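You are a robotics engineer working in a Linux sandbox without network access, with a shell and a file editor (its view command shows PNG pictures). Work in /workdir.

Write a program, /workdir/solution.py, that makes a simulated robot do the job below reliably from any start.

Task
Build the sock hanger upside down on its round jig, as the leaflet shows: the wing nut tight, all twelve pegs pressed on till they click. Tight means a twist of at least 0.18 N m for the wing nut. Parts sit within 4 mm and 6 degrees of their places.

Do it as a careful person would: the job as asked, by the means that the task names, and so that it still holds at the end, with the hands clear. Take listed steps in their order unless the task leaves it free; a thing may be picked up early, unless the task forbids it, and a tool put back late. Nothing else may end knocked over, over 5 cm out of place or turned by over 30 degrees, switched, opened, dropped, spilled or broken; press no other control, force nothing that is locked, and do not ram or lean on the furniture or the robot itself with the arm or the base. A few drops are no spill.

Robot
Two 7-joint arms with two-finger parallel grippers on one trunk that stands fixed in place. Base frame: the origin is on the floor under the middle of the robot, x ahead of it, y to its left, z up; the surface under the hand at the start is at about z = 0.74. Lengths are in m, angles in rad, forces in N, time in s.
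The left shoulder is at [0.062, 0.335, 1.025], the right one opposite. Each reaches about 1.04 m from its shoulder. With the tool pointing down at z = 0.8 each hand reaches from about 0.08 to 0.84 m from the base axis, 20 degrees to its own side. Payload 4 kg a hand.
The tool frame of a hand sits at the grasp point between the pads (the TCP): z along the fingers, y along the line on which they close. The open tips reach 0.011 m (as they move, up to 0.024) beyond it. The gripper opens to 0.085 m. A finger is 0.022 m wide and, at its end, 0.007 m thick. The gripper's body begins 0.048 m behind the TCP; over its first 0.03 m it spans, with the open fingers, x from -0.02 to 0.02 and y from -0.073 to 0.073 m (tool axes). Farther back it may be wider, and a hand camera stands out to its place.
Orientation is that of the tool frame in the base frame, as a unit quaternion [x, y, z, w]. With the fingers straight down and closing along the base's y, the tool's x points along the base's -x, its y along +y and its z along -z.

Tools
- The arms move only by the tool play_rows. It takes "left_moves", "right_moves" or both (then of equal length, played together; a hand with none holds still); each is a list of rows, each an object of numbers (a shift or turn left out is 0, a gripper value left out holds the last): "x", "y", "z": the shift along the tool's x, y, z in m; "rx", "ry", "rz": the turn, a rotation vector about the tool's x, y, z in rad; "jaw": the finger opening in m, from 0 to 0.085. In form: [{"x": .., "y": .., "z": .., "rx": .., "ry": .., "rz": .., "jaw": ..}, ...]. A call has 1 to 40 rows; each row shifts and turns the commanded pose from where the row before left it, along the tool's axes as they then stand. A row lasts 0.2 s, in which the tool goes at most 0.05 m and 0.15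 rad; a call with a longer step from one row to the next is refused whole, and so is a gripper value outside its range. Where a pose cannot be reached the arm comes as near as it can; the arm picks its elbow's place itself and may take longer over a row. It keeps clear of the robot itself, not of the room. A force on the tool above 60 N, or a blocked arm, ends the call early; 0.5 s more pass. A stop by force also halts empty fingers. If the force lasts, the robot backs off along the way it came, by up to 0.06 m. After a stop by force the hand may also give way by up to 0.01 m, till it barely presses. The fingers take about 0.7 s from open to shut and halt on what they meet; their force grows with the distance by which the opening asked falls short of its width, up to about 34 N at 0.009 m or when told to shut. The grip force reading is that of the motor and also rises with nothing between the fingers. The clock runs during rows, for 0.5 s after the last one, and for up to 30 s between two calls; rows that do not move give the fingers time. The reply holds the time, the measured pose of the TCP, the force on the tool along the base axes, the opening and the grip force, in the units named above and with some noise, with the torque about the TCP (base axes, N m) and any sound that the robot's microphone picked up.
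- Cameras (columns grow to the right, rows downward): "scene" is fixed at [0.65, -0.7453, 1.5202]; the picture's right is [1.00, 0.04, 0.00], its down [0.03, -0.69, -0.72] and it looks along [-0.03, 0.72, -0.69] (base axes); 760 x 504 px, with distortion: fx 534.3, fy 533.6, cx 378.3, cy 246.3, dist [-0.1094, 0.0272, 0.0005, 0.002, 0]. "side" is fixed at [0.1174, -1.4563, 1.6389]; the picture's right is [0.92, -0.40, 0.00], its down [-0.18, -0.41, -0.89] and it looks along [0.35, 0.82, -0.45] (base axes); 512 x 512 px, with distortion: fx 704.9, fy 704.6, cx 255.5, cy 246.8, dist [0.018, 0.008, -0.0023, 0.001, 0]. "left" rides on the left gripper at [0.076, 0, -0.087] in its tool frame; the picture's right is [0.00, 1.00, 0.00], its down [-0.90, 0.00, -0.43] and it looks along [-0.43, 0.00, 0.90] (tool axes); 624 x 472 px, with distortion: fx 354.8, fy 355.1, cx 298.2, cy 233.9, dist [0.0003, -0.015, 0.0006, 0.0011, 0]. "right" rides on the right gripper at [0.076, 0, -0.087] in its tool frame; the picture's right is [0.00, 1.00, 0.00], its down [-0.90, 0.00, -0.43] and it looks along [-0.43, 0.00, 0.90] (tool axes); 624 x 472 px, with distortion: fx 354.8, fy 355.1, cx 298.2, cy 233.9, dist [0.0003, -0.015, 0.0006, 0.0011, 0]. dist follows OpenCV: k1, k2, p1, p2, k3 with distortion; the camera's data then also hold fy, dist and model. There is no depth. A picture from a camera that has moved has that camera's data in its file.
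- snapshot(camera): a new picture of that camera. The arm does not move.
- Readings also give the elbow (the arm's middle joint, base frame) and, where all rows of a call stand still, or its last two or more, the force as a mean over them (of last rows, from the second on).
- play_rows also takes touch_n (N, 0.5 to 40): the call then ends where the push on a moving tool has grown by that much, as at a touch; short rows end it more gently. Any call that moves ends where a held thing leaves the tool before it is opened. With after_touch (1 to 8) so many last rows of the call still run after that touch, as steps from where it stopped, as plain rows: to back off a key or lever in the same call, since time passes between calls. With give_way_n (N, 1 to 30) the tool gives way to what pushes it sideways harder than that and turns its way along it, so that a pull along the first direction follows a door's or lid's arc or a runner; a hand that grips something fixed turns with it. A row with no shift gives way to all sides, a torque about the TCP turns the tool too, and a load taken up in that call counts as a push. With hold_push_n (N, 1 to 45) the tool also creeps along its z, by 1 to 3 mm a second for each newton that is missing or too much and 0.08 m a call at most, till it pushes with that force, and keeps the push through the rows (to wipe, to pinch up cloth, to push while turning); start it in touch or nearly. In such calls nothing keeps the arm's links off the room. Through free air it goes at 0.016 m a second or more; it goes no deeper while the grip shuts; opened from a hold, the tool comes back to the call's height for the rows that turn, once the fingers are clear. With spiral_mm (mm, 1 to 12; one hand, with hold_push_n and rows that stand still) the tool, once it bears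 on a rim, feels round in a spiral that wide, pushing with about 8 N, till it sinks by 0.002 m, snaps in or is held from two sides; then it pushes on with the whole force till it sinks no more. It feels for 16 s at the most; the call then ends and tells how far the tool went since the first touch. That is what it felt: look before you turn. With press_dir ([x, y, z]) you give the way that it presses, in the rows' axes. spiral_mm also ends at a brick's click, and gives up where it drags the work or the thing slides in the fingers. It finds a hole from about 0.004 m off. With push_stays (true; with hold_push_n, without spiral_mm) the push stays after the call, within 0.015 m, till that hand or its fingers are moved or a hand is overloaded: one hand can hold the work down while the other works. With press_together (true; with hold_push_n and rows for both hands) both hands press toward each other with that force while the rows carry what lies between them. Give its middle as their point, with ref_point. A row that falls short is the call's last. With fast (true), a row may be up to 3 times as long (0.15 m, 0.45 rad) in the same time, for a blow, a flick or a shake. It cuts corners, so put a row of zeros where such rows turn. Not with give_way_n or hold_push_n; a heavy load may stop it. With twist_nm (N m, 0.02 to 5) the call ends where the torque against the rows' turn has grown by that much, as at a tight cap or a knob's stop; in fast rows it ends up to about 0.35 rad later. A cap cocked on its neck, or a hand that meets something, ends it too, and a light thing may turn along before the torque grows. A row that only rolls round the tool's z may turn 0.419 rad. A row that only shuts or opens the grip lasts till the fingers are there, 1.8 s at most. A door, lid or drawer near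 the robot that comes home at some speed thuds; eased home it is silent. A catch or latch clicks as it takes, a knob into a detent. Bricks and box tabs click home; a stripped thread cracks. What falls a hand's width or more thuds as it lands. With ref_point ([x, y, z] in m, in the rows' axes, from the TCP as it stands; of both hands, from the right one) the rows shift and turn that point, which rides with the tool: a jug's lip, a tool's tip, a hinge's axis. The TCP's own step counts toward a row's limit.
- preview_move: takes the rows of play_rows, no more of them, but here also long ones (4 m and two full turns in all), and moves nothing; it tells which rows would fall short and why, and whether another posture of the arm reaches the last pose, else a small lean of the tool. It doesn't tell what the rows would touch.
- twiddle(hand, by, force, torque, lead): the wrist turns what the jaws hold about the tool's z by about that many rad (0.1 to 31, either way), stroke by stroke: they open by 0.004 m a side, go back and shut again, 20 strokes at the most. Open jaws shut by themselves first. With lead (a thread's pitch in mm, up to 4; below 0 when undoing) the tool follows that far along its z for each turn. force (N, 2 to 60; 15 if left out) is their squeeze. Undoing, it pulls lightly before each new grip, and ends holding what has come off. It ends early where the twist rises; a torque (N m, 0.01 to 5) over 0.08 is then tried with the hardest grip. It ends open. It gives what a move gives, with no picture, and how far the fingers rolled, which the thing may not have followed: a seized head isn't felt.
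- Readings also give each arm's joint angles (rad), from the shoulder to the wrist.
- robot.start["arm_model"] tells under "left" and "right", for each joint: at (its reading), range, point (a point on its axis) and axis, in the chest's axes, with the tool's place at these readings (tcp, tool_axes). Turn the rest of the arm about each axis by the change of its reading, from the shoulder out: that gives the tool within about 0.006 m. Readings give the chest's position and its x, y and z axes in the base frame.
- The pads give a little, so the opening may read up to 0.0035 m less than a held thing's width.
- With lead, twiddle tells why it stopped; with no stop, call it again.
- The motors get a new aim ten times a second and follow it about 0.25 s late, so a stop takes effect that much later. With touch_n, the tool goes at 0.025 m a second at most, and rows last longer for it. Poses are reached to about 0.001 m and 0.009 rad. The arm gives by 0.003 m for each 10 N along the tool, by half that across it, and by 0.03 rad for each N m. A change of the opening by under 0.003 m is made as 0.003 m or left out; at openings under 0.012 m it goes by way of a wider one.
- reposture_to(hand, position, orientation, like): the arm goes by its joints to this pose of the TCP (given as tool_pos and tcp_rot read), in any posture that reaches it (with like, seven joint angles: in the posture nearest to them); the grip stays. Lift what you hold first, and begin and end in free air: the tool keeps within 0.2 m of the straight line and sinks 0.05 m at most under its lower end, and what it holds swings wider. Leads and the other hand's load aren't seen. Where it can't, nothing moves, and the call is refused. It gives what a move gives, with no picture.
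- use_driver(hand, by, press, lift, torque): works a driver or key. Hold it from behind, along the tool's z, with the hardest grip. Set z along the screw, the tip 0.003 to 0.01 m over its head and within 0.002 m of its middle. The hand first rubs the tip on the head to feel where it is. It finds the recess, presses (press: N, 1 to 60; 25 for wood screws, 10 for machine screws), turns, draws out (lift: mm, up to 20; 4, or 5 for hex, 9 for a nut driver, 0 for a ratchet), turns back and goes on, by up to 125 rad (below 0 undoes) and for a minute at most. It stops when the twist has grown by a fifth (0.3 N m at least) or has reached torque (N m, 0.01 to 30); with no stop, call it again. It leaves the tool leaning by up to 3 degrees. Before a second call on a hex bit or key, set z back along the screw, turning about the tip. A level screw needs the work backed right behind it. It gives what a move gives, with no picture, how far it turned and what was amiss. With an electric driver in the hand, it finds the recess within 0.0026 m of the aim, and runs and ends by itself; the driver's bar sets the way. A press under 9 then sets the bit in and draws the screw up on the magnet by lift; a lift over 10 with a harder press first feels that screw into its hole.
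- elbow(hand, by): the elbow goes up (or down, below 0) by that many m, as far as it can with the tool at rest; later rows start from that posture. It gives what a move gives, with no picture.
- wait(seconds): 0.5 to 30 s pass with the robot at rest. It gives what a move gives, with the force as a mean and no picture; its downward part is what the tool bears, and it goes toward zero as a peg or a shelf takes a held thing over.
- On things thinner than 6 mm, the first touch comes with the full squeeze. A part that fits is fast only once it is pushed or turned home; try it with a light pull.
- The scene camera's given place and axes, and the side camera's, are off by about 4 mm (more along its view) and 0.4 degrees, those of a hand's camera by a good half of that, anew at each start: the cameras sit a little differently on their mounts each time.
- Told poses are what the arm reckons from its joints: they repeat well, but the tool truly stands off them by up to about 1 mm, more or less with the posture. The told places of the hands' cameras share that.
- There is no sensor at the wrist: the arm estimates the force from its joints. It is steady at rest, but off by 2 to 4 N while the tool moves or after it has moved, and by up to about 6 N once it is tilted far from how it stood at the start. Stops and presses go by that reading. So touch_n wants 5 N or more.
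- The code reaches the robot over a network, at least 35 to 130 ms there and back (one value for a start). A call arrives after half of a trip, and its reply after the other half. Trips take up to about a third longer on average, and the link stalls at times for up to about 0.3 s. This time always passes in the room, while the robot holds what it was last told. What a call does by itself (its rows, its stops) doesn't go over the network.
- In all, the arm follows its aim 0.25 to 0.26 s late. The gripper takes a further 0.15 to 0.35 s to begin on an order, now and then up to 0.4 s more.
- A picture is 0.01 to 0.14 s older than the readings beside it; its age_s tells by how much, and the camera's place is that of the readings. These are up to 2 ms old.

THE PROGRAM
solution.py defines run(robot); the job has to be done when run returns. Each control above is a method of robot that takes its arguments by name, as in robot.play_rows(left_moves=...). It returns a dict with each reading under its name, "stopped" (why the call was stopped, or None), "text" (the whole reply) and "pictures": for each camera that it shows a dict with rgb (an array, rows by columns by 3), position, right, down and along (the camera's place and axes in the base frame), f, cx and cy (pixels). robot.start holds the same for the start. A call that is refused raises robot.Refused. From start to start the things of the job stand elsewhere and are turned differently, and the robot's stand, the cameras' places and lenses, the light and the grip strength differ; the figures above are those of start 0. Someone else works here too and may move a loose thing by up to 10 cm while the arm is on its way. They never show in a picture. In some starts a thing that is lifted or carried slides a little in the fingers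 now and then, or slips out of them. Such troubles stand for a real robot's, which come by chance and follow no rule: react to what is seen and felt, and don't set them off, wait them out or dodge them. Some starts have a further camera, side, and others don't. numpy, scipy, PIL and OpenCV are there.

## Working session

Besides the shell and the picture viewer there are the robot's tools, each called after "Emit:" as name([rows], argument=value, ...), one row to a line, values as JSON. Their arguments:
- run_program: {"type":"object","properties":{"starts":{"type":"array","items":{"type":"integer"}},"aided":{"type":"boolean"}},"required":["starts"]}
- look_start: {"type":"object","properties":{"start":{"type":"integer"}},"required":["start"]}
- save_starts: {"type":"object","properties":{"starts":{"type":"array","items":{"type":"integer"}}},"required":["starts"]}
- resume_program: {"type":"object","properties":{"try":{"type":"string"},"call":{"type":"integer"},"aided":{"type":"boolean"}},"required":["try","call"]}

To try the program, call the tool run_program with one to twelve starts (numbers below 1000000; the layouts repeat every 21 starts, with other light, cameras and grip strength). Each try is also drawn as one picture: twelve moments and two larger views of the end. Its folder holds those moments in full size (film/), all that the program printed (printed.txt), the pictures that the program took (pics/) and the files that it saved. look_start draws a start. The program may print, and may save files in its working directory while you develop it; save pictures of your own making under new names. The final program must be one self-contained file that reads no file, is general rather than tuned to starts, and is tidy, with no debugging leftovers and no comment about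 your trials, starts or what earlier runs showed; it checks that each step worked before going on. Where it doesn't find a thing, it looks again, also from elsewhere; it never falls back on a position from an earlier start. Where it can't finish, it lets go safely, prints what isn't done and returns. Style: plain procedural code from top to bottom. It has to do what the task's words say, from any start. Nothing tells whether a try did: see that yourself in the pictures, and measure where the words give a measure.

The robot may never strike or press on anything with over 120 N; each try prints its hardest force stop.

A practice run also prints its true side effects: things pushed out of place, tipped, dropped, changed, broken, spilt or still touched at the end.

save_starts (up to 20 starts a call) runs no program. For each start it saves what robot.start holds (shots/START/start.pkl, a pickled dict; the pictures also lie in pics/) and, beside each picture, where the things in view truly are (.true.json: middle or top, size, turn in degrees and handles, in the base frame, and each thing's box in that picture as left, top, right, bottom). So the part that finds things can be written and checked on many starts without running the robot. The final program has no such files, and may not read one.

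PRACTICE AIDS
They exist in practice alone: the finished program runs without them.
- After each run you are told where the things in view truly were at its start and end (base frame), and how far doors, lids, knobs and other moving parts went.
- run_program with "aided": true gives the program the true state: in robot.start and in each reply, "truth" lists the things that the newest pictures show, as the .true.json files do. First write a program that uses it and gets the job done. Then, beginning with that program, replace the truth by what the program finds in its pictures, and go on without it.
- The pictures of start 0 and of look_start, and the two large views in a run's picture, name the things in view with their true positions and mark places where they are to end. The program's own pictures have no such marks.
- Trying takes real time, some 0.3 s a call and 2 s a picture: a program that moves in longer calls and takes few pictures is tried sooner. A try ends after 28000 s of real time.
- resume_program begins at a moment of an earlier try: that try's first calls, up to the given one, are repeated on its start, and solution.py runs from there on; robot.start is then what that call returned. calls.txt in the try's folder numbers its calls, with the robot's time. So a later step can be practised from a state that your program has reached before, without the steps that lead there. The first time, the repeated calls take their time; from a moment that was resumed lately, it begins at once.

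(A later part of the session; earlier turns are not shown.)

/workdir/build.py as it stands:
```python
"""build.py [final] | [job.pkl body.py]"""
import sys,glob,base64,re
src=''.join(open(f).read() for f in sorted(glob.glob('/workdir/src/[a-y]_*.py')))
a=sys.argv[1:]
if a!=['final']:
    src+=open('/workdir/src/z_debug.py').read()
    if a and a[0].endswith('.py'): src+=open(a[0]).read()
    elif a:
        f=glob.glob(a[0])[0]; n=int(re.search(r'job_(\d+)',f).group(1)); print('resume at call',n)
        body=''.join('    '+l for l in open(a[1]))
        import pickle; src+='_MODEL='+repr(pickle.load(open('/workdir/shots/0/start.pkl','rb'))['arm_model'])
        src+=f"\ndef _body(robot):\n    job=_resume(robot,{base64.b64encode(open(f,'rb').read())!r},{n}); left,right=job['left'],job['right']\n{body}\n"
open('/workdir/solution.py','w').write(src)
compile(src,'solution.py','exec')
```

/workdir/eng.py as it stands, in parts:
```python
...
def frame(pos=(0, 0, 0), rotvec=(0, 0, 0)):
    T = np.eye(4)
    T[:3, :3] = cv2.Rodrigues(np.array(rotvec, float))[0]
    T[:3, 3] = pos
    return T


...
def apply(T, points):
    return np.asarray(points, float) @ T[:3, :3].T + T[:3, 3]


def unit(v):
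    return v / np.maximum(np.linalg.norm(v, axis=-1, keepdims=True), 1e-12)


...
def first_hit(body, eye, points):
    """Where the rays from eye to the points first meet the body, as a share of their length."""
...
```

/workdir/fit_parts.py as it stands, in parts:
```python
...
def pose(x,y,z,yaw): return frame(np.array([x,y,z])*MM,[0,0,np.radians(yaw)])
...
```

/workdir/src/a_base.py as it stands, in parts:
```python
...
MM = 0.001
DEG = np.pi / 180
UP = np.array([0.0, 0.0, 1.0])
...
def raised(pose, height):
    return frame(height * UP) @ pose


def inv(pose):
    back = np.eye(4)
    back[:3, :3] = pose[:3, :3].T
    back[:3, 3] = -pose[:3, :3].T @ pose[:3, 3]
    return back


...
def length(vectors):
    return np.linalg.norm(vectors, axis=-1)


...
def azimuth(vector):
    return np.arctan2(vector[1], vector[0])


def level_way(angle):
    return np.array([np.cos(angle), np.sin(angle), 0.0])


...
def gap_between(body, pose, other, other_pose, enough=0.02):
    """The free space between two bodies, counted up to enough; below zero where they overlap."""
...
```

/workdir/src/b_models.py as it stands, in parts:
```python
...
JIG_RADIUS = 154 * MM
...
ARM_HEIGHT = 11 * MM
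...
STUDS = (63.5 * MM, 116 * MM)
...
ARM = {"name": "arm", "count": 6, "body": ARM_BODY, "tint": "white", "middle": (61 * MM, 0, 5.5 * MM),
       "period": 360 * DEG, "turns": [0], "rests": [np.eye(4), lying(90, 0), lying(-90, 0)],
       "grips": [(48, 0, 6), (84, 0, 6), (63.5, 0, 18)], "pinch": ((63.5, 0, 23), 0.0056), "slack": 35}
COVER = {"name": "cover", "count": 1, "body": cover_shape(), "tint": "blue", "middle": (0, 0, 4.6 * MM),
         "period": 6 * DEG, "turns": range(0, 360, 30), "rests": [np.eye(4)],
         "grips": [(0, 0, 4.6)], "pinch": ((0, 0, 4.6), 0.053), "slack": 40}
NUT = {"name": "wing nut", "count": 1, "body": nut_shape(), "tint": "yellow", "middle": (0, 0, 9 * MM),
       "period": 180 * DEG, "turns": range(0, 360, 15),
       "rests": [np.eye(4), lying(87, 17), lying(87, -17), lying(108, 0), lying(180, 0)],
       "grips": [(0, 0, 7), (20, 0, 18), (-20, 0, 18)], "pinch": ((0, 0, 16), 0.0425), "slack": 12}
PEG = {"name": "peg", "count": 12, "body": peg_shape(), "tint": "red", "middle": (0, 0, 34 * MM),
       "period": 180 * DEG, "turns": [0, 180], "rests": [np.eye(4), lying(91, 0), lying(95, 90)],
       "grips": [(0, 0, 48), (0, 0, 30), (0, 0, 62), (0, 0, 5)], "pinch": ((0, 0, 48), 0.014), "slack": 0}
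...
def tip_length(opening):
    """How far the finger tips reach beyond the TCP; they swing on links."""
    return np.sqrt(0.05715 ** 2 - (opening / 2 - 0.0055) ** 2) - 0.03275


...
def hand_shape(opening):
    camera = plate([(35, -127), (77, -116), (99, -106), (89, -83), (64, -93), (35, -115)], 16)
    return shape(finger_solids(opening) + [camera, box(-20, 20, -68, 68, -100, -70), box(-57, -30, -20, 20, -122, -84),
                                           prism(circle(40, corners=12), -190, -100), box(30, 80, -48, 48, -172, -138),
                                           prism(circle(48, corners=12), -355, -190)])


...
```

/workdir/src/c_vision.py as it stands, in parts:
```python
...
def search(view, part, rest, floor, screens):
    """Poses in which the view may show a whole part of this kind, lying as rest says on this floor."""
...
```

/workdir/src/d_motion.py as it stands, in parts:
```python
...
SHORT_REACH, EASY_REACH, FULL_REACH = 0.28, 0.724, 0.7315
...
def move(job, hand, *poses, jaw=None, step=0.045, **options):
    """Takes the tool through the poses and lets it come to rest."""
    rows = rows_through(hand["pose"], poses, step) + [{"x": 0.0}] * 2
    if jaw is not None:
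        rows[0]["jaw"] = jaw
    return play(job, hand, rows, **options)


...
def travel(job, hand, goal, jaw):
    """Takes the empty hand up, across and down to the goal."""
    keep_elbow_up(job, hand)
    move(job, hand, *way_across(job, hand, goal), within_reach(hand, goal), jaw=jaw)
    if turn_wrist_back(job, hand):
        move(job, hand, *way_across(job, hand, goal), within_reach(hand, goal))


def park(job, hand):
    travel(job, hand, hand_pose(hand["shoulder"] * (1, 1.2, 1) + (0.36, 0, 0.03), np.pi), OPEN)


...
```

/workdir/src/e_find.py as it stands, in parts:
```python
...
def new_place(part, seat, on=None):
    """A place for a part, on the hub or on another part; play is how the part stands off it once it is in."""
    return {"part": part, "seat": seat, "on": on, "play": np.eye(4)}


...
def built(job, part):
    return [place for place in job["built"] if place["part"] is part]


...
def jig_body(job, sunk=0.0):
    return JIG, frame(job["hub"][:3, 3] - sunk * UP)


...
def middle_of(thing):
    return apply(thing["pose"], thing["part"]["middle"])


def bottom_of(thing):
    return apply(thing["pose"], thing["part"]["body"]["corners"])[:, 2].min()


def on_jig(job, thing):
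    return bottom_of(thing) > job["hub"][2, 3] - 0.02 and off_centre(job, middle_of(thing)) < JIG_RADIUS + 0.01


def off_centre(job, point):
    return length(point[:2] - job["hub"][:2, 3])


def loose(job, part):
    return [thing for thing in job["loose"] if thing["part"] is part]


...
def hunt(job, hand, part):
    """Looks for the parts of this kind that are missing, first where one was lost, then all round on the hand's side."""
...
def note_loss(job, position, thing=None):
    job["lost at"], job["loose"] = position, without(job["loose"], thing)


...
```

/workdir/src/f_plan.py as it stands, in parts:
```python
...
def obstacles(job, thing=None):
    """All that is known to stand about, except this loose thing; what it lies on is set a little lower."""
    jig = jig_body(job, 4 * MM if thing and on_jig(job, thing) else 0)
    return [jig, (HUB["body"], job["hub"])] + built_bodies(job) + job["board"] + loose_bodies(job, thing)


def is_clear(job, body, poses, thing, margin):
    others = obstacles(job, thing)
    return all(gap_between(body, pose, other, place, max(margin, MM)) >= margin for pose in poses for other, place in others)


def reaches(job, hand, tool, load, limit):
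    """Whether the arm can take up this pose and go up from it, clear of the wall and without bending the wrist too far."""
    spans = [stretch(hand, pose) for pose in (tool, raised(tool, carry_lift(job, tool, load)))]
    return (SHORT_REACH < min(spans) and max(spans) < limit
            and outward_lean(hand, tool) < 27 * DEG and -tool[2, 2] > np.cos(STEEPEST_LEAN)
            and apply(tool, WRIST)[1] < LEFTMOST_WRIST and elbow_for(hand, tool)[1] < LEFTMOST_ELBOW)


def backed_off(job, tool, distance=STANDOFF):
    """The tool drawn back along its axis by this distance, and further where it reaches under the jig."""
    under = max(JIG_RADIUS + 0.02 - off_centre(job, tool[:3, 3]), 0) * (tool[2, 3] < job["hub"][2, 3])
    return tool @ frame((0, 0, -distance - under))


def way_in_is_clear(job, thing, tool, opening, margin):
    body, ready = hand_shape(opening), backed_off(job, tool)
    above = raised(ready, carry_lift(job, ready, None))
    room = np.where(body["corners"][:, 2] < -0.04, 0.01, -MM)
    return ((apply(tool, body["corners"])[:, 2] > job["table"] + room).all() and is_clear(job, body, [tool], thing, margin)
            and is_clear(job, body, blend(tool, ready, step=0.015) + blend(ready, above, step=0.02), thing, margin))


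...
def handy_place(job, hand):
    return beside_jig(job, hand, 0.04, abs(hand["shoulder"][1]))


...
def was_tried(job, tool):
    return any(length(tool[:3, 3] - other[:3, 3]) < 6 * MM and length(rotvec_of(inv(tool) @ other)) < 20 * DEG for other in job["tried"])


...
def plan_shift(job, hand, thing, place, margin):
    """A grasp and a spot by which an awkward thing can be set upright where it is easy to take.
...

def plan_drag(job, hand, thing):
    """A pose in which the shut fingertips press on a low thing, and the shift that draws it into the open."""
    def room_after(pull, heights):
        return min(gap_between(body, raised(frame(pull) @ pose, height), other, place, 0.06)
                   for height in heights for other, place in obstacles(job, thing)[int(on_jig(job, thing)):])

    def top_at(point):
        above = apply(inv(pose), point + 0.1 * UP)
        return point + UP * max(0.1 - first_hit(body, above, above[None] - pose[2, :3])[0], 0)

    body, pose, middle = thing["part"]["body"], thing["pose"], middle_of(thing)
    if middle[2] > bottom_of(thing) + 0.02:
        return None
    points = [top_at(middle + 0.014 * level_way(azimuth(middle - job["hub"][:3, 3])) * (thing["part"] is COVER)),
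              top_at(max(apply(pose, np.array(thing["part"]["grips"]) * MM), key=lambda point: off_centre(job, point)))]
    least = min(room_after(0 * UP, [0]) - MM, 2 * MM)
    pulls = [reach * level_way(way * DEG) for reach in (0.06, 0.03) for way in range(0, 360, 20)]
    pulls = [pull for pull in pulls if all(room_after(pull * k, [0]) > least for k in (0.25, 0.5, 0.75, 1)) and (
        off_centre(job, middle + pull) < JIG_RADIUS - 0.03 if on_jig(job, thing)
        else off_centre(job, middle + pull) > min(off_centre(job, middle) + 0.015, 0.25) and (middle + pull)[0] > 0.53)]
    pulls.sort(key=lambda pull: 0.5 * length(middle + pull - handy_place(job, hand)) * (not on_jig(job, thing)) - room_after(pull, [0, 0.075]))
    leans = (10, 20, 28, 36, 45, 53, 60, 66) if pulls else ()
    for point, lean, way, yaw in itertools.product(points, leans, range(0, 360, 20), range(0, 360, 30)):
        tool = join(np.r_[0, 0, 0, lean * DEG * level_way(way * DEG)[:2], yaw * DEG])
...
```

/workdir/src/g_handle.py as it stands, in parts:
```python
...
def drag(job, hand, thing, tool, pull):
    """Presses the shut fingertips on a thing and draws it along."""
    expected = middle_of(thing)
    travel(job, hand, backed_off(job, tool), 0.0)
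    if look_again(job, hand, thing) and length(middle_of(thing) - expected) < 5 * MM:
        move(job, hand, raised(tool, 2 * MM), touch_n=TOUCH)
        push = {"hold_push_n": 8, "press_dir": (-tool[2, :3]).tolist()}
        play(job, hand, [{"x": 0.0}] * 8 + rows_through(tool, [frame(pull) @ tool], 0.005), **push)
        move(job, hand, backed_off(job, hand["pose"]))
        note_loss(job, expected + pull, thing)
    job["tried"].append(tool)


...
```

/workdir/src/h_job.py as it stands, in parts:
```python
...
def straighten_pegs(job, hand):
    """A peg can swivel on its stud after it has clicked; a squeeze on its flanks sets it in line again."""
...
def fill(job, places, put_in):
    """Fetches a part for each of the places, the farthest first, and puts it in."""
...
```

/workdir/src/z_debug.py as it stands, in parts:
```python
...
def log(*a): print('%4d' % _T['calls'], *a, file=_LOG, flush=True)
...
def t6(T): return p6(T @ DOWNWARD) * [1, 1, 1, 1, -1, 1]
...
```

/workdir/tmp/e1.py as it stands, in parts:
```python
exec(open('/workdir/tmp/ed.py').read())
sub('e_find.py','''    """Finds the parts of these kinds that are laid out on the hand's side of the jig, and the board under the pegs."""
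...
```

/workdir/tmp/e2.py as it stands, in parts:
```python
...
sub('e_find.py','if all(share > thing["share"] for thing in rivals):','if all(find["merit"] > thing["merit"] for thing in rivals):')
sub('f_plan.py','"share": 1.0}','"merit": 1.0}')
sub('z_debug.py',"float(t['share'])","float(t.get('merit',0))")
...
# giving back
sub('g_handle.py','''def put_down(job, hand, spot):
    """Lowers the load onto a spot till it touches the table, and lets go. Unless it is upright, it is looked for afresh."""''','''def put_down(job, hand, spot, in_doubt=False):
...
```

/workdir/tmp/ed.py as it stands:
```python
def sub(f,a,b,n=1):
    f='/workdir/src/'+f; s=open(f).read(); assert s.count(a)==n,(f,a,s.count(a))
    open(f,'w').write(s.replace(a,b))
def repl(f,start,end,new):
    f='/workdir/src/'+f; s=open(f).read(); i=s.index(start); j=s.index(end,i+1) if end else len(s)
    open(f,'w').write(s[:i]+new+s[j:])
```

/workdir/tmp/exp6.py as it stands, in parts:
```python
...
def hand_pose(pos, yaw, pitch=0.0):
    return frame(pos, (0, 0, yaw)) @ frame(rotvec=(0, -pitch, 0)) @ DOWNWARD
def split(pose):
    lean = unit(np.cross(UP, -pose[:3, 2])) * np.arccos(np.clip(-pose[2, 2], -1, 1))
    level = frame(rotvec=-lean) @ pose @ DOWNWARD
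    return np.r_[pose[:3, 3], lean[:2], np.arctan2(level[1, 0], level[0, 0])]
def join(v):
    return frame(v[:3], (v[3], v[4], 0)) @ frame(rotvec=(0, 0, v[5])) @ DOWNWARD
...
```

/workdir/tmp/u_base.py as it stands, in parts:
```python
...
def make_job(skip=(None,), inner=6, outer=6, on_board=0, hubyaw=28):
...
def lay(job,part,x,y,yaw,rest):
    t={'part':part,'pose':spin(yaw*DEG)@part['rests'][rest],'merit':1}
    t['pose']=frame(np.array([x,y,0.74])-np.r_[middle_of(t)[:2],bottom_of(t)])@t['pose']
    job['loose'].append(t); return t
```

```bash
cd /workdir && cp -r src tmp/src_051 && cat > tmp/e52.py <<'EOF'
exec(open('/workdir/tmp/ed.py').read())
sub('f_plan.py','''    """A pose in which the shut fingertips press on a low thing, and the shift that draws it into the open."""
''','''    """A pose in which the shut fingertips come down behind a low thing, or else on it, and the shift that draws it into the open."""
''')
sub('f_plan.py','''    def top_at(point):
        above = apply(inv(pose), point + 0.1 * UP)
        return point + UP * max(0.1 - first_hit(body, above, above[None] - pose[2, :3])[0], 0)
''','''    def surface(point, way=UP):
        outside = apply(inv(pose), point + 0.1 * way)
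        return point + way * max(0.1 - first_hit(body, outside, outside[None] - way @ pose[:3, :3])[0], 0)
''')
sub('f_plan.py','''    points = [top_at(middle + 0.014 * level_way(azimuth(middle - job["hub"][:3, 3])) * (thing["part"] is COVER)),
              top_at(max(apply(pose, np.array(thing["part"]["grips"]) * MM), key=lambda point: off_centre(job, point)))]
''','''    outward = level_way(azimuth(middle - job["hub"][:3, 3]))
    points = [surface(middle + 0.014 * outward * (thing["part"] is COVER)),
              surface(max(apply(pose, np.array(thing["part"]["grips"]) * MM), key=lambda point: off_centre(job, point)))]
    if thing["part"] is not COVER and not on_jig(job, thing):
        points.insert(0, np.r_[(surface(middle, -outward) - 0.01 * outward)[:2], points[0][2]])
''')
sub('g_handle.py','"""Presses the shut fingertips on a thing and draws it along."""','"""Presses the shut fingertips down, behind a thing or on it, and draws it along."""')
EOF
python tmp/e52.py && cat > tmp/t81.py <<'EOF'
exec(open('/workdir/tmp/u_base.py').read())
rng=np.random.default_rng(int(sys.argv[1]))
for r in (150,140,130,120,110):
  for ang in ((-62,-90,-120) if sys.argv[1]=='0' else (-45,-75,-105)):
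    job,arms=make_job(skip=(3,)); hand=job['right']; place=new_place(PEG, frame((STUDS[1],0,ARM_HEIGHT)),arms[3])
    rel=rng.uniform(-40,40)
    t=lay(job,PEG,0.6853+r*MM*np.cos(ang*DEG),r*MM*np.sin(ang*DEG),ang+rel,1)
    if gap_between(PEG['body'],t['pose'],*jig_body(job))<-3.6*MM: print(r,ang,'in leg'); continue
    t0=time.time(); s=plan_shift(job,hand,t,place,MM); t1=time.time(); p=plan_drag(job,hand,t)
    d=''
    if p:
        tips=apply(p[0],[(x,y,tip_length(0)) for x in (-0.011,0.011) for y in (-0.007,0.007)]); low=tips[tips[:,2]<tips[:,2].min()+MM].mean(0)
        d='tip r %.0f lean %.0f way %.0f yaw %.0f pull %.0f'%(off_centre(job,low)/MM,np.arccos(-p[0][2,2])/DEG,azimuth(-p[0][:3,2])/DEG,split(p[0])[5]/DEG,azimuth(p[1])/DEG)
    print(r,ang,round(rel),'grasp' if s else '-',d,'%.0fs %.0fs'%(t1-t0,time.time()-t1),flush=True)
EOF
(python tmp/t81.py 0 > tmp/o0.txt 2>&1 &  python tmp/t81.py 1 > tmp/o1.txt 2>&1; wait); sort -rn tmp/o0.txt tmp/o1.txt; ls runs/051_start139 | grep job_07
```

```text
150 -90 -18 grasp tip r 132 lean 53 way -90 yaw -90 pull -40 4s 1s
150 -75 36 grasp tip r 129 lean 60 way -90 yaw -90 pull -60 3s 1s
150 -62 11 grasp tip r 150 lean 60 way -90 yaw 30 pull -100 9s 1s
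150 -45 1 - tip r 150 lean 60 way -110 yaw 120 pull -80 0s 1s
150 -120 -37 grasp tip r 131 lean 60 way -130 yaw -120 pull -140 3s 1s
150 -105 -28 grasp tip r 132 lean 60 way -90 yaw -90 pull -20 5s 1s
140 -90 25 grasp tip r 120 lean 60 way -90 yaw -90 pull -60 5s 1s
140 -75 -15 grasp tip r 122 lean 66 way -90 yaw -90 pull -60 3s 1s
140 -62 -39 grasp tip r 160 lean 45 way -110 yaw 120 pull -80 4s 2s
140 -45 36 - tip r 158 lean 45 way -110 yaw 120 pull -80 0s 2s
140 -120 33 grasp tip r 119 lean 66 way -110 yaw -120 pull -40 4s 1s
140 -105 -6 grasp tip r 122 lean 66 way -90 yaw -90 pull -20 6s 1s
130 -90 18 grasp tip r 111 lean 66 way -90 yaw -90 pull -60 8s 1s
130 -75 -7 - tip r 112 lean 66 way -90 yaw -90 pull -60 0s 1s
130 -62 in leg
130 -45 26 -  0s 2s
130 -120 3 grasp tip r 112 lean 66 way -130 yaw -120 pull -40 7s 1s
130 -105 4 grasp tip r 112 lean 66 way -90 yaw -90 pull -20 9s 1s
120 -90 25 grasp tip r 120 lean 60 way -90 yaw -90 pull -80 8s 1s
120 -75 in leg
120 -62 in leg
120 -45 -38 -  0s 1s
120 -120 -40 grasp tip r 120 lean 66 way -110 yaw -120 pull -40 4s 2s
120 -105 3 grasp tip r 120 lean 66 way -70 yaw -90 pull -80 6s 2s
110 -90 -37 - tip r 110 lean 66 way -90 yaw -90 pull -80 0s 2s
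110 -75 23 grasp tip r 110 lean 66 way -90 yaw -90 pull -120 11s 1s
110 -62 in leg
110 -45 in leg
110 -120 18 grasp tip r 122 lean 60 way -170 yaw -150 pull -80 7s 3s
110 -105 -16 - tip r 121 lean 66 way -90 yaw -90 pull -60 0s 2s
job_0718_hunt.pkl
job_0736_hunt.pkl
job_0777_hunt.pkl
job_0785_hunt.pkl
```

```bash
cd /workdir && python - <<'EOF'
import glob,re
for f in sorted(glob.glob('runs/0*/log.txt')):
    L=open(f).read().split('\n')
    for i,l in enumerate(L):
        if '> drag' in l and '051_start139' not in f:
            fit=[x for x in L[i:i+6] if 'fit#' in x]; push=[x for x in L[i:i+8] if 'hold_push' in x]
            nxt=[x for x in L[i:] if ' loose [' in x]
            g=lambda x:re.sub(' +',' ',re.search(r'\[(.*?)\]',x).group(1))
            print(f[5:-8],l.split()[0],l.split()[-1],'|',g(fit[0])[:20] if fit else '','|',(g(push[0]),re.search(r'F (\[.*?\])',push[0]).group(1)) if push else 'no push','|',nxt[0][11:60] if nxt else '')
EOF
```

```text
020_start19 133 cover | 837.9 -97.5 740.4 -4 | no push | [('p', 611, -266, 87, 0.97), ('p', 556, -362, 91,
020_start19 143 cover |  834.4 -153.7 740.4  | no push | [('p', 611, -266, 87, 0.97), ('p', 556, -362, 91,
020_start3 133 cover |  736.5 -179.6 740.9  | no push | [('p', 556, -266, -90, 0.95), ('p', 611, -219, 89
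022_start19 197 cover | 838.1 -97.6 740.4 0. | no push | [('p', 665, -218, 751, 89, 0.94), ('p', 555, -218
022_start19 211 cover |  833.5 -153. 740.4 - | no push | [('p', 665, -218, 751, 89, 0.94), ('p', 555, -218
023_start10 161 cover |  848.5 -108.7 740.6  | no push | [('c', 846, -162, 741, -4, 0.92)]
023_start10 193 nut |  728.6 -200.1 740.6  | no push | [('w/85', 712, -223, 739, -39, 0.67)]
023_start10 211 nut |  714.9 -217.3 747.2  | no push | [('w/85', 714, -225, 738, -40, 0.66)]
023_start10 229 nut |  716.3 -219.4 746.2  | no push | [('w/82', 714, -227, 739, -41, 0.63)]
023_start10 247 nut |  717.4 -221.1 747. - | no push | [('w/82', 714, -229, 742, -42, 0.66)]
023_start10 261 nut |  716. -222.4 749.7 - | no push | [('w/82', 714, -228, 740, -42, 0.6)]
023_start10 275 nut |  716.4 -220.8 747.7  | no push | [('w/86', 714, -229, 742, -41, 0.66)]
023_start10 289 nut |  715.7 -220.9 750.1  | no push | [('w/86', 714, -229, 741, -41, 0.65)]
023_start10 303 nut |  715.8 -220.7 749.4  | no push | [('w/84', 713, -229, 743, -39, 0.66)]
023_start10 317 nut |  715.3 -221. 750.5 - | no push | [('w/83', 714, -228, 741, -42, 0.66)]
023_start10 331 nut |  717.4 -221.9 748.6  | no push | [('w/88', 714, -228, 741, -41, 0.66)]
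023_start10 345 nut |  715.8 -221. 749.4 - | no push | [('w/81', 715, -234, 741, -40, 0.62)]
023_start10 363 nut |  718.1 -227.3 748.8  | no push | [('w/85', 715, -234, 742, -42, 0.63)]
023_start10 377 nut |  716.9 -226.8 750. - | no push | [('w/82', 715, -234, 741, -43, 0.63)]
023_start10 391 nut |  718.5 -227.3 749.1  | no push | [('w/88', 713, -232, 743, -35, 0.62)]
023_start10 431 nut |  717.3 -227.4 750.8  | no push | [('w/84', 715, -236, 743, -42, 0.66)]
023_start10 445 nut |  717.8 -227.7 751.3  | no push | [('w/85', 714, -235, 743, -42, 0.66)]
023_start10 459 nut |  717. -228.1 751.4 - | no push | [('w/82', 715, -232, 739, -42, 0.62)]
023_start10 473 nut |  719.1 -227.1 746.9  | no push | [('w/88', 716, -232, 740, -40, 0.65)]
023_start10 487 nut |  718.6 -226.7 748. - | no push | [('w/84', 715, -236, 743, -42, 0.58)]
023_start10 505 nut |  718.4 -228.6 751.2  | no push | [('w/81', 715, -236, 743, -42, 0.64)]
023_start10 519 nut |  718.2 -228.3 750.7  | no push | [('w/83', 715, -235, 741, -41, 0.66)]
023_start10 533 nut |  718.2 -227.7 749.3  | no push | [('w/85', 716, -235, 742, -42, 0.69)]
023_start10 547 nut |  718.7 -228.2 750. - | no push | [('w/87', 715, -236, 743, -41, 0.67)]
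023_start10 561 nut |  718.4 -228.8 751.1  | no push | [('w/80', 716, -235, 742, -42, 0.57)]
023_start10 575 nut |  718.7 -228.3 749.5  | no push | [('w/86', 716, -233, 740, -42, 0.63)]
023_start10 589 nut |  718.7 -227.6 748.3  | no push | [('w/86', 716, -234, 741, -42, 0.65)]
023_start10 603 nut |  719.2 -228.4 749. - | no push | [('w/79', 716, -236, 742, -42, 0.64)]
023_start10 617 nut |  718.4 -228.1 749.5  | no push | 
024_start1 592 nut |  711. -266.6 740.8 6 | no push | [('w', 715, -303, 741, 73, 0.92)]
024_start1 606 nut |  713.4 -303.6 740.8  | no push | [('w', 722, -323, 741, 68, 0.88)]
024_start10 174 cover |  848.5 -108.8 740.6  | no push | [('c', 847, -163, 741, 2, 0.92)]
024_start7 649 peg |  686.1 -200.7 752.9  | no push | [('p', 666, -266, 751, 89, 0.89), ('p', 557, -219
025_start10 142 cover |  848.8 -108.6 740.7  | no push | [('c', 858, -163, 741, 0, 0.89)]
025_start28 129 arm | 641. 75.3 740.5 88.  | no push | [('a', 653, 155, 741, 88, 0.98)]
027_start40 153 cover | 837.7 -96.7 740.2 2. | no push | [('c', 866, -143, 740, 1, 0.93)]
030_start51 304 nut |  924.7 -450.8 755.7  | no push | [('w/125', 930, -443, 741, 128, 0.74)]
030_start51 322 nut |  923.4 -447.3 755.5  | no push | [('w/87', 920, -442, 741, 121, 0.69)]
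030_start51 643 peg | 731.9 -59.9 830.2 54 | no push | [('p', 556, -266, 751, -89, 0.88), ('p', 556, -36
030_start51 655 peg | 734.3 -59.6 830.3 59 | no push | [('p', 556, -266, 751, -89, 0.88), ('p', 556, -36
030_start52 204 cover |  845.9 -107.6 740.1  | no push | [('c', 855, -163, 740, 0, 0.93)]
030_start54 267 arm | 809.6 122.9 746.8 66 | no push | [('a/90', 822, 235, 740, 67, 0.79)]
030_start61 360 cover | 837. -96.4 739. 4.2  | no push | [('c', 863, -144, 739, -1, 0.86)]
038_start88 709 peg |  666.1 -156.3 746.9  | no push | [('p/90', 602, -179, 740, -67, 0.74)]
038_start88 800 peg |  618.7 -155.7 747. 1 | no push | [('p/91', 606, -140, 740, 172, 0.76)]
038_start88 814 peg |  600.9 -173.3 747. 1 | no push | [('p/90', 611, -143, 740, 172, 0.82)]
038_start88 826 peg |  605.9 -176.8 746.9  | no push | [('p/91', 601, -143, 740, 172, 0.66)]
038_start88 855 peg |  596.2 -177.2 747. 1 | no push | [('p/91', 606, -144, 740, 168, 0.79)]
038_start88 869 peg |  598.3 -178.4 747.1  | no push | [('p/91', 602, -142, 740, 168, 0.62)]
038_start88 888 peg |  595.1 -174.8 747. 1 | no push | [('p/95', 579, -133, 740, 73, 0.77)]
039_start88 800 peg |  618.6 -156. 747. 17 | (' 598.6 -154. 775.5 66.9 52.5 -13.7', '[0.9, 0.3, 11.8]') | [('p/91', 600, -142, 740, 172, 0.72)]
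039_start88 813 peg |  594.7 -176.5 747. 1 | (' 562.7 -148.3 764.6 60.1 -3.2 9.3', '[1.7, -1.2, 4.1]') | [('p/90', 607, -142, 740, 169, 0.78)]
039_start88 824 peg |  600.7 -175.5 746.9  | (' 552.2 -142.6 766.1 57. 24.5 14.4', '[5.5, -2.1, 11.9]') | [('p/91', 615, -143, 740, 164, 0.62)]
039_start88 841 peg |  604.9 -176.3 747. 1 | (' 558.3 -143. 778.4 63.4 24.2 -15.5', '[2.3, -2.2, 12.9]') | [('p/91', 558, -144, 740, 163, 0.78)]
041_start107 622 peg |  713.4 -335.4 747.3  | (' 738. -315.7 776.5 -0.1 0.1 10.3', '[-3.5, 4.3, 7.2]') | [('p/90', 737, -317, 740, 180, 0.7)]
044_start108 10 peg |  632.7 -120.6 752.3  | (' 696. -189.3 763.2 -89.9 -65.5 -0.1', '[-2.2, 6.8, 6.3]') | [('p/95', 666, -122, 740, 2, 0.74)]
```

```bash
cd /workdir && cat > tmp/e53.py <<'EOF'
exec(open('/workdir/tmp/ed.py').read())
repl('f_plan.py','def plan_drag(',None,'''def surface_of(thing, point, way):
    """Where the thing ends, from this point within it along this way."""
    outside = apply(inv(thing["pose"]), point + 0.1 * way)
    return point + way * max(0.1 - first_hit(thing["part"]["body"], outside, outside[None] - way @ thing["pose"][:3, :3])[0], 0)


def free_pulls(job, hand, thing):
    """The level shifts that draw a thing into the open, the best first."""
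    def room_after(pull, heights):
        return min(gap_between(thing["part"]["body"], raised(frame(pull) @ thing["pose"], height), other, place, 0.06)
                   for height in heights for other, place in obstacles(job, thing)[int(on_jig(job, thing)):])

    middle, least = middle_of(thing), min(room_after(0 * UP, [0]) - MM, 2 * MM)
    pulls = [reach * level_way(way * DEG) for reach in (0.06, 0.03) for way in range(0, 360, 20)]
    pulls = [pull for pull in pulls if all(room_after(pull * k, [0]) > least for k in (0.25, 0.5, 0.75, 1)) and (
        off_centre(job, middle + pull) < JIG_RADIUS - 0.03 if on_jig(job, thing)
        else off_centre(job, middle + pull) > min(off_centre(job, middle) + 0.015, 0.25) and (middle + pull)[0] > 0.53)]
    return sorted(pulls, key=lambda pull: 0.5 * length(middle + pull - handy_place(job, hand)) * (not on_jig(job, thing))
                  - room_after(pull, [0, 0.075]))


def plan_drag(job, hand, thing):
    """A pose in which the shut fingertips come down on a low thing, and the shift that draws it into the open.

    They slide off a peg or the nut, so on the table they come down behind those and rake them, where there is room.
    """
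    middle = middle_of(thing)
    pulls = free_pulls(job, hand, thing)
    if not pulls or middle[2] > bottom_of(thing) + 0.02:
        return None
    beside_hole = middle + 0.014 * level_way(azimuth(middle - job["hub"][:3, 3])) * (thing["part"] is COVER)
    outermost = max(apply(thing["pose"], np.array(thing["part"]["grips"]) * MM), key=lambda point: off_centre(job, point))
    choices = [(surface_of(thing, point, UP), pulls[:8]) for point in (beside_hole, outermost)]
    if (thing["part"] is PEG or thing["part"] is NUT) and not on_jig(job, thing):
        top = apply(thing["pose"], thing["part"]["body"]["corners"])[:, 2].max()
        choices = [(np.r_[(surface_of(thing, middle, -unit(pull)) - 0.01 * unit(pull))[:2], top], [pull]) for pull in pulls] + choices
    leans = (10, 20, 28, 36, 45, 53, 60, 66)
    for (point, pulls), lean, way, yaw in itertools.product(choices, leans, range(0, 360, 20), range(0, 360, 30)):
        tool = join(np.r_[0, 0, 0, lean * DEG * level_way(way * DEG)[:2], yaw * DEG])
        tips = apply(tool, [(x, y, tip_length(0)) for x in (-0.011, 0.011) for y in (-0.007, 0.007)])
        tool[:3, 3] = point - tips[tips[:, 2] < tips[:, 2].min() + MM].mean(0)
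        if (reaches(job, hand, tool, None, EASY_REACH) and not was_tried(job, tool)
                and way_in_is_clear(job, thing, raised(tool, 3 * MM), 0.0, 3 * MM)):
            for pull in pulls:
                path = [frame(pull * k) @ raised(tool, 3 * MM) for k in (1, 0.7, 0.35)]
                if (reaches(job, hand, path[0], None, EASY_REACH) and is_clear(job, hand_shape(0.0), path, thing, 3 * MM)
                        and way_in_is_clear(job, thing, path[0], 0.0, 3 * MM)):
                    return tool, pull
    return None
''')
EOF
python tmp/e53.py && sed -i 's/s=plan_shift(job,hand,t,place,MM)/s=None/' tmp/t81.py && (python tmp/t81.py 0 > tmp/o0.txt 2>&1 &  python tmp/t81.py 1 > tmp/o1.txt 2>&1; wait); sort -rn tmp/o0.txt tmp/o1.txt
cat > tmp/body.py <<'EOF'
hand=right
free=[a for a in built(job,ARM) if sum(p['on'] is a for p in built(job,PEG))<2]
fill(job,[new_place(PEG, frame((STUDS[1],0,ARM_HEIGHT)),a) for a in free],press_on)
straighten_pegs(job,hand)
park(job,job['hand'])
EOF
python build.py 'runs/051_start139/job_0718_hunt.pkl' tmp/body.py
```

```text
150 -90 -18 - tip r 133 lean 60 way -90 yaw -90 pull -40 0s 1s
150 -75 36 - tip r 132 lean 60 way -90 yaw -90 pull -60 0s 1s
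150 -62 11 - tip r 141 lean 60 way -110 yaw -90 pull 0 0s 7s
150 -45 1 - tip r 152 lean 66 way -110 yaw -90 pull 40 0s 9s
150 -120 -37 - tip r 133 lean 60 way -130 yaw -120 pull -140 0s 1s
150 -105 -28 - tip r 150 lean 45 way -130 yaw 60 pull -20 0s 1s
140 -90 25 - tip r 125 lean 60 way -90 yaw -90 pull -60 0s 1s
140 -75 -15 - tip r 122 lean 66 way -90 yaw -90 pull -60 0s 1s
140 -62 -39 - tip r 160 lean 45 way -110 yaw 120 pull -80 0s 9s
140 -45 36 - tip r 158 lean 45 way -110 yaw 120 pull -80 0s 8s
140 -120 33 - tip r 132 lean 60 way -130 yaw -120 pull -60 0s 1s
140 -105 -6 - tip r 130 lean 60 way -130 yaw -120 pull -40 0s 1s
130 -90 18 - tip r 115 lean 66 way -90 yaw -90 pull -60 0s 3s
130 -75 -7 - tip r 114 lean 66 way -90 yaw -90 pull -40 0s 2s
130 -62 in leg
130 -45 26 -  0s 8s
130 -120 3 - tip r 129 lean 60 way -110 yaw -120 pull -40 0s 1s
130 -105 4 - tip r 122 lean 66 way -130 yaw -120 pull -40 0s 1s
120 -90 25 - tip r 120 lean 60 way -90 yaw -90 pull -80 0s 5s
120 -75 in leg
120 -62 in leg
120 -45 -38 -  0s 4s
120 -120 -40 - tip r 118 lean 66 way -110 yaw -120 pull -40 0s 2s
120 -105 3 - tip r 116 lean 66 way -90 yaw -90 pull 180 0s 10s
110 -90 -37 - tip r 110 lean 66 way -90 yaw -90 pull -80 0s 9s
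110 -75 23 - tip r 110 lean 66 way -90 yaw -90 pull -120 0s 4s
110 -62 in leg
110 -45 in leg
110 -120 18 - tip r 122 lean 60 way -170 yaw -150 pull -80 0s 14s
110 -105 -16 - tip r 121 lean 66 way -90 yaw -90 pull -60 0s 11s
resume at call 718
```

Emit:
resume_program(try="051_start139", call=718)

```text
start 139: the program ran to its end; ended at 1678 s after 99 calls; force stops 0; side effects: none; picture: runs/052_start139/film.png
truly, at the start (base frame, m): hanger arm middle [0.511, 0.324, 0.75], turned 93.0 degrees; hanger arm middle [0.581, 0.201, 0.75], turned 79.0 degrees; hanger arm middle [0.637, 0.213, 0.75], turned 86.0 degrees; hanger arm middle [0.686, 0.241, 0.75], turned 96.0 degrees; hanger arm middle [0.732, 0.228, 0.75], turned 97.0 degrees; hanger arm middle [0.82, 0.202, 0.75], turned 76.0 degrees; hub cover middle [0.753, -0.165, 0.744], turned -89.0 degrees; hanger peg middle [0.555, -0.218, 0.784], turned -90.0 degrees; hanger peg middle [0.555, -0.266, 0.784], turned -90.0 degrees; hanger peg middle [0.555, -0.314, 0.784], turned -90.0 degrees; hanger peg middle [0.555, -0.362, 0.784], turned -90.0 degrees; hanger peg middle [0.61, -0.218, 0.784], turned -90.0 degrees; hanger peg middle [0.61, -0.266, 0.784], turned -90.0 degrees; hanger peg middle [0.61, -0.314, 0.784], turned -90.0 degrees; hanger peg middle [0.61, -0.362, 0.784], turned -90.0 degrees; hanger peg middle [0.665, -0.218, 0.784], turned -90.0 degrees
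truly, at the end (base frame, m): hanger arm middle [0.754, -0.043, 0.833], turned -33.0 degrees; hanger arm middle [0.612, -0.035, 0.833], turned -153.0 degrees; hanger arm middle [0.688, 0.083, 0.833], turned 87.0 degrees; hanger arm middle [0.757, 0.039, 0.833], turned 27.0 degrees; hanger arm middle [0.616, 0.046, 0.833], turned 147.0 degrees; hanger arm middle [0.681, -0.08, 0.833], turned -92.0 degrees; hub cover middle [0.684, 0.001, 0.838], turned -147.0 degrees; hanger peg middle [0.688, 0.085, 0.868], turned 87.0 degrees; hanger peg middle [0.681, -0.082, 0.868], turned 88.0 degrees; hanger peg middle [0.69, 0.137, 0.868], turned 88.0 degrees; hanger peg middle [0.679, -0.134, 0.868], turned -92.0 degrees; hanger peg middle [0.563, -0.06, 0.868], turned -153.0 degrees; hanger peg middle [0.614, 0.047, 0.868], turned 147.0 degrees; hanger peg middle [0.805, 0.064, 0.868], turned 28.0 degrees; hanger peg middle [0.57, 0.075, 0.868], turned -33.0 degrees; hanger peg middle [0.759, 0.04, 0.869], turned 27.0 degrees
loss 724; loss 747; loss 766;
```

```bash
cd /workdir && awk '($1<=724)' runs/052_start139/log.txt | grep -vE "scan|note_loss|hunt" | sed -E 's/ j7 .* E[0-9.\/-]+//; s/ +/ /g; s/press_dir.: \[[^]]*\]//' | cut -c1-200; grep -E "loose|> (drag|pick_up|put_down|press_on)|pressed" runs/052_start139/log.txt | cut -c1-120; grep -E "^ *(79[0-9]|800) (loose|> drag)" runs/038_start88/log.txt | cut -c1-200; ls runs/038_start88 | grep -E "job_0(79|80)"
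```

```text
 718 > fill
 718 > fetch right
 718 > drag right peg
 719 play r 40 [ 755.5 -197.7 924.1 0.1 -0.2 60. ] F [-3.2, -1.9, -0.4] Mz -0.54 w 0.0 
 720 play r 5 [ 754.7 -197.1 803.6 0.1 -0.2 60.1] F [-0.4, -2.1, 1.7] Mz -0.3 w 0.0 
 721 fit#0 v0 peg [ 721.3 -133.4 750.2 98.7 -1.8 88.7] d [-0.8 -0.1 -0.2 -1.1 0. -0. ] share 0.76
 722 play r 4 [ 756.3 -145.2 776.1 -0.4 -0.2 60. ] F [-1.3, -1.7, 0.6] Mz -0.41 w 0.0 {'touch_n': 14} 
 723 play r 21 [ 746.7 -201.6 761.1 -0.2 0.1 59.3] F [0.4, 2.3, 6.0] Mz -0.29 w 0.0 {'hold_push_n': 8, '} 
 724 play r 4 [ 745.6 -247.9 782. -0.4 -0.1 59.8] F [-1.6, -0.7, 1.7] Mz -0.34 w 0.0 
 718 > drag right peg
 742 loose [('p/95', 757, -141, 740, 13, 0.8)]
 742 > drag right peg
 754 loose [('p/95', 785, -184, 740, 17, 0.92)]
 754 > pick_up right peg 
 761 > put_down right peg
 772 loose [('p/94', 713, -445, 740, -103, 0.75)]
 772 > pick_up right peg 
 779 > put_down right peg
 784 > pick_up right peg 
 791 > press_on right peg
 801   pressed [0.8 0.6 0.6] 0.6 heard: snap
 800 loose [('p/90', 623, -123, 740, 171, 0.83)]
 800 > drag right peg
job_0800_hunt.pkl
```

```bash
cd /workdir && awk '($1>=742 && $1<=747)' runs/052_start139/log.txt | grep -vE "scan|note_loss|hunt" | sed -E 's/ j7 .* E[0-9.\/-]+//; s/ +/ /g; s/press_dir.: \[[^]]*\]//' | cut -c1-200; python build.py 'runs/038_start88/job_0800_hunt.pkl' tmp/body.py
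```

```text
 742 loose [('p/95', 757, -141, 740, 13, 0.8)]
 742 > drag right peg
 743 play r 28 [ 720.7 -203.1 809.9 -68.5 -58.9 37.2] F [-1.5, -0.2, 0.9] Mz -0.24 w 0.0 
 744 fit#1 v10 peg [ 723.5 -147.9 752.3 13.2 -85. -179.9] d [-0.4 0.9 -0. 0.1 0. 0. ] share 0.84
 745 play r 4 [ 741.4 -147.6 784.8 -68.5 -59. 37.2] F [-1.5, -0.1, 1.6] Mz -0.25 w 0.0 {'touch_n': 14} 
 746 play r 20 [ 786.8 -185. 777.1 -67.8 -59.4 38. ] F [-4.3, 1.5, 6.8] Mz -0.15 w 0.0 {'hold_push_n': 8, '} 
 747 play r 4 [ 772. -230.1 793. -68.5 -59. 37.5] F [-1.9, -0.6, 1.1] Mz -0.19 w 0.0 
resume at call 800
```

Emit:
resume_program(try="038_start88", call=800)

```text
refused: try: one of 051_start144, 051_start138, 051_start137, 051_start145, 051_start134, 051_start136, 051_start143, 051_start140, 051_start141, 051_start142, 051_start139, 052_start139
```

```bash
cd /workdir && head -2 runs/052_start139/calls.txt; tail -1 runs/052_start139/calls.txt; cat > tmp/body2.py <<'EOF'
hand=right
def shove(target):
    t=loose(job,PEG)[0]; m=middle_of(t); d=unit((target-m)*(1,1,0))
    def at(p):
        tool=hand_pose((0,0,0),-90*DEG,-60*DEG)
        tips=apply(tool,[(x,0,tip_length(0.02)) for x in (-0.011,0.011)])
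        tool[:3,3]=np.r_[p[:2],job['table']+0.004]-tips[np.argmin(tips[:,2])]; return tool
    a,b=at(m-0.05*d),at(target-0.018*d)
    travel(job,hand,a@frame((0,0,-0.03)),0.02); move(job,hand,a,b,touch_n=10); move(job,hand,backed_off(job,hand['pose']))
    note_loss(job,target,t); hunt(job,hand,PEG)
for target in ((0.72,-0.16),(0.70,-0.135),(0.69,-0.13),(0.70,-0.145),(0.68,-0.125)):
    shove(np.r_[target,0.746])
    t=loose(job,PEG)[0]
    if off_centre(job,middle_of(t))<0.16:
        p=plan_drag(job,hand,t); log('PLAN',p and (t6(p[0]),p[1]/MM))
        if p: drag(job,hand,t,*p); hunt(job,hand,PEG)
free=[a for a in built(job,ARM) if sum(p['on'] is a for p in built(job,PEG))<2]
fill(job,[new_place(PEG, frame((STUDS[1],0,ARM_HEIGHT)),a) for a in free],press_on)
park(job,job['hand'])
EOF
python build.py 'runs/052_start139/job_0754_hunt.pkl' tmp/body2.py
```

```text
1 5.8 s play_rows
2 5.8 s snapshot
817 1678.2 s play_rows
resume at call 754
```

Emit:
resume_program(try="052_start139", call=754)

```text
start 139: the program ran to its end; ended at 1987 s after 126 calls; force stops 0; side effects: none; picture: runs/053_start139/film.png
truly, at the start (base frame, m): hanger arm middle [0.511, 0.324, 0.75], turned 93.0 degrees; hanger arm middle [0.581, 0.201, 0.75], turned 79.0 degrees; hanger arm middle [0.637, 0.213, 0.75], turned 86.0 degrees; hanger arm middle [0.686, 0.241, 0.75], turned 96.0 degrees; hanger arm middle [0.732, 0.228, 0.75], turned 97.0 degrees; hanger arm middle [0.82, 0.202, 0.75], turned 76.0 degrees; hub cover middle [0.753, -0.165, 0.744], turned -89.0 degrees; hanger peg middle [0.555, -0.218, 0.784], turned -90.0 degrees; hanger peg middle [0.555, -0.266, 0.784], turned -90.0 degrees; hanger peg middle [0.555, -0.314, 0.784], turned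 -90.0 degrees; hanger peg middle [0.555, -0.362, 0.784], turned -90.0 degrees; hanger peg middle [0.61, -0.218, 0.784], turned -90.0 degrees; hanger peg middle [0.61, -0.266, 0.784], turned -90.0 degrees; hanger peg middle [0.61, -0.314, 0.784], turned -90.0 degrees; hanger peg middle [0.61, -0.362, 0.784], turned -90.0 degrees; hanger peg middle [0.665, -0.218, 0.784], turned -90.0 degrees
truly, at the end (base frame, m): hanger arm middle [0.753, -0.044, 0.833], turned -34.0 degrees; hanger arm middle [0.611, -0.035, 0.833], turned -154.0 degrees; hanger arm middle [0.689, 0.083, 0.833], turned 87.0 degrees; hanger arm middle [0.758, 0.038, 0.833], turned 26.0 degrees; hanger arm middle [0.617, 0.047, 0.833], turned 147.0 degrees; hanger arm middle [0.68, -0.08, 0.833], turned -93.0 degrees; hub cover middle [0.685, 0.001, 0.838], turned -148.0 degrees; hanger peg middle [0.689, 0.085, 0.868], turned 86.0 degrees; hanger peg middle [0.68, -0.082, 0.868], turned 86.0 degrees; hanger peg middle [0.693, 0.137, 0.868], turned 87.0 degrees; hanger peg middle [0.677, -0.134, 0.868], turned -93.0 degrees; hanger peg middle [0.563, -0.059, 0.868], turned -154.0 degrees; hanger peg middle [0.615, 0.048, 0.868], turned 146.0 degrees; hanger peg middle [0.807, 0.062, 0.868], turned 27.0 degrees; hanger peg middle [0.572, 0.076, 0.868], turned -33.0 degrees; hanger peg middle [0.76, 0.039, 0.869], turned 26.0 degrees
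loss 757; loss 772; loss 787; loss 802; loss 817; loss 841;
```

```bash
cd /workdir && grep -E "loose|PLAN|hold_push|stopped|> (pick_up|put_down|press_on)|pressed|Error" runs/053_start139/log.txt | sed -E 's/ j7 .* E[0-9.\/-]+//; s/ +/ /g; s/press_dir.: \[[^]]*\]//; s/array//g' | cut -c1-170
```

```text
 769 loose [('p/94', 784, -184, 740, -164, 0.57)]
 784 loose [('p/95', 785, -184, 740, 17, 0.88)]
 799 loose [('p/95', 785, -184, 740, 17, 0.91)]
 814 loose [('p/95', 785, -184, 740, 17, 0.91)]
 829 loose [('p/95', 785, -184, 740, 13, 0.79)]
 829 > pick_up right peg 
 836 > put_down right peg
 847 loose [('p/95', 670, -469, 740, -108, 0.79)]
 847 > pick_up right peg 
 854 > put_down right peg
 859 > pick_up right peg 
 866 > press_on right peg
 876 pressed [1.1 0.4 0.9] 0.4 heard: snap
```

```bash
cd /workdir && awk '($1<=758)' runs/053_start139/log.txt | grep -vE "scan|note_loss|hunt" | sed -E 's/ j7 .* E[0-9.\/-]+//; s/ +/ /g' | cut -c1-260
```

```text
 755 play r 28 [ 767.4 -227.2 780.5 -89.5 -59.9 0.6] F [-2.0, -2.7, 0.8] Mz -0.32 w 19.6 
 756 play r 7 [ 772.3 -226.7 780.1 -90. -59.9 0.4] F [-1.6, -2.7, 0.5] Mz -0.28 w 19.6 {'touch_n': 10} ['right hand out of reach, approached as far as the arm can: row 1 (row 1: joint 4 at its end (1 is at the shoulder); short by 0.029 m and 0.0 rad)']
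 757 play r 4 [ 769.6 -254.1 796.5 -90.1 -59.7 0.5] F [-1.6, -0.5, -0.2] Mz -0.29 w 19.6 ['right hand out of reach, approached as far as the arm can: row 2 (row 2: joint 4 at its end (1 is at the shoulder); short by 0.017 m and 0.0 rad)']
 758 play r 20 [ 670.6 -266. 918.3 -165.4 -22.3 -25. ] F [-2.1, -1.6, 0.5] Mz -0.02 w 85.1 
```

```bash
cd /workdir && sed -i 's/tool=hand_pose((0,0,0),-90\*DEG,-60\*DEG)/tool=hand_pose((0,0,0),(-125 if m[0]>0.73 else -100)*DEG,-60*DEG)/; s/for target in ((0.72,-0.16),/for target in ((0.70,-0.18),/' tmp/body2.py && python build.py 'runs/052_start139/job_0754_hunt.pkl' tmp/body2.py
```

```text
resume at call 754
```

Emit:
resume_program(try="052_start139", call=754)

```text
start 139: the program ran to its end; ended at 1984 s after 124 calls; force stops 0; side effects: none; picture: runs/054_start139/film.png
truly, at the start (base frame, m): hanger arm middle [0.511, 0.324, 0.75], turned 93.0 degrees; hanger arm middle [0.581, 0.201, 0.75], turned 79.0 degrees; hanger arm middle [0.637, 0.213, 0.75], turned 86.0 degrees; hanger arm middle [0.686, 0.241, 0.75], turned 96.0 degrees; hanger arm middle [0.732, 0.228, 0.75], turned 97.0 degrees; hanger arm middle [0.82, 0.202, 0.75], turned 76.0 degrees; hub cover middle [0.753, -0.165, 0.744], turned -89.0 degrees; hanger peg middle [0.555, -0.218, 0.784], turned -90.0 degrees; hanger peg middle [0.555, -0.266, 0.784], turned -90.0 degrees; hanger peg middle [0.555, -0.314, 0.784], turned -90.0 degrees; hanger peg middle [0.555, -0.362, 0.784], turned -90.0 degrees; hanger peg middle [0.61, -0.218, 0.784], turned -90.0 degrees; hanger peg middle [0.61, -0.266, 0.784], turned -90.0 degrees; hanger peg middle [0.61, -0.314, 0.784], turned -90.0 degrees; hanger peg middle [0.61, -0.362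, 0.784], turned -90.0 degrees; hanger peg middle [0.665, -0.218, 0.784], turned -90.0 degrees
truly, at the end (base frame, m): hanger arm middle [0.755, -0.041, 0.833], turned -31.0 degrees; hanger arm middle [0.613, -0.039, 0.833], turned -151.0 degrees; hanger arm middle [0.685, 0.082, 0.833], turned 89.0 degrees; hanger arm middle [0.756, 0.041, 0.833], turned 29.0 degrees; hanger arm middle [0.615, 0.042, 0.833], turned 149.0 degrees; hanger arm middle [0.684, -0.081, 0.833], turned -90.0 degrees; hub cover middle [0.685, 0.0, 0.838], turned -145.0 degrees; hanger peg middle [0.685, 0.084, 0.868], turned 89.0 degrees; hanger peg middle [0.684, -0.083, 0.868], turned 89.0 degrees; hanger peg middle [0.686, 0.136, 0.868], turned 90.0 degrees; hanger peg middle [0.683, -0.135, 0.868], turned -90.0 degrees; hanger peg middle [0.566, -0.065, 0.868], turned -150.0 degrees; hanger peg middle [0.613, 0.044, 0.868], turned 149.0 degrees; hanger peg middle [0.803, 0.067, 0.868], turned 30.0 degrees; hanger peg middle [0.568, 0.07, 0.868], turned -31.0 degrees; hanger peg middle [0.758, 0.042, 0.869], turned 29.0 degrees
loss 757; loss 767; loss 782; loss 797; loss 813; loss 837;
```

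```bash
cd /workdir && grep -E "loose|PLAN|hold_push|stopped|> (pick_up|put_down|press_on)|pressed|Error" runs/054_start139/log.txt | sed -E 's/ j7 .* E[0-9.\/-]+//; s/ +/ /g; s/press_dir.: \[[^]]*\]//; s/array//g' | cut -c1-170
```

```text
 764 loose [('p/90', 685, -197, 751, -162, 0.73)]
 766 play r 6 [ 671.5 -265.6 771.6 -99.8 -59.9 0.3] F [-1.4, -1.2, 2.6] Mz -0.15 w 20.0 {'touch_n': 10} stopped in row 2 (right hand): the force on the tool changed by as
 779 loose [('p/90', 685, -197, 751, -162, 0.69)]
 781 play r 6 [ 674.9 -284.9 778.6 -100.5 -59.7 -0.3] F [-1.8, -2.1, -1.4] Mz -0.23 w 20.4 {'touch_n': 10} stopped in row 1 (right hand): the force on the tool changed by
 794 loose [('p/90', 685, -198, 751, -162, 0.65)]
 796 play r 5 [ 669. -266.1 771.5 -100. -59.8 0.1] F [-1.3, -2.0, 1.5] Mz -0.15 w 20.0 {'touch_n': 10} stopped in row 2 (right hand): the force on the tool changed by as 
 810 loose [('p/90', 685, -197, 751, -162, 0.74)]
 812 play r 6 [ 687.3 -266.3 771.3 -100.1 -60.2 -0.1] F [-1.1, -0.7, 1.7] Mz -0.12 w 20.4 {'touch_n': 10} stopped in row 2 (right hand): the force on the tool changed by 
 825 loose [('p/90', 685, -197, 751, -162, 0.73)]
 825 > pick_up right peg 
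 832 > put_down right peg
 843 loose [('p/90', 743, -344, 740, -174, 0.57)]
 843 > pick_up right peg 
 850 > put_down right peg
 855 > pick_up right peg 
 862 > press_on right peg
 874 pressed [0.8 0.4 0.6] 0.4 heard: snap
```

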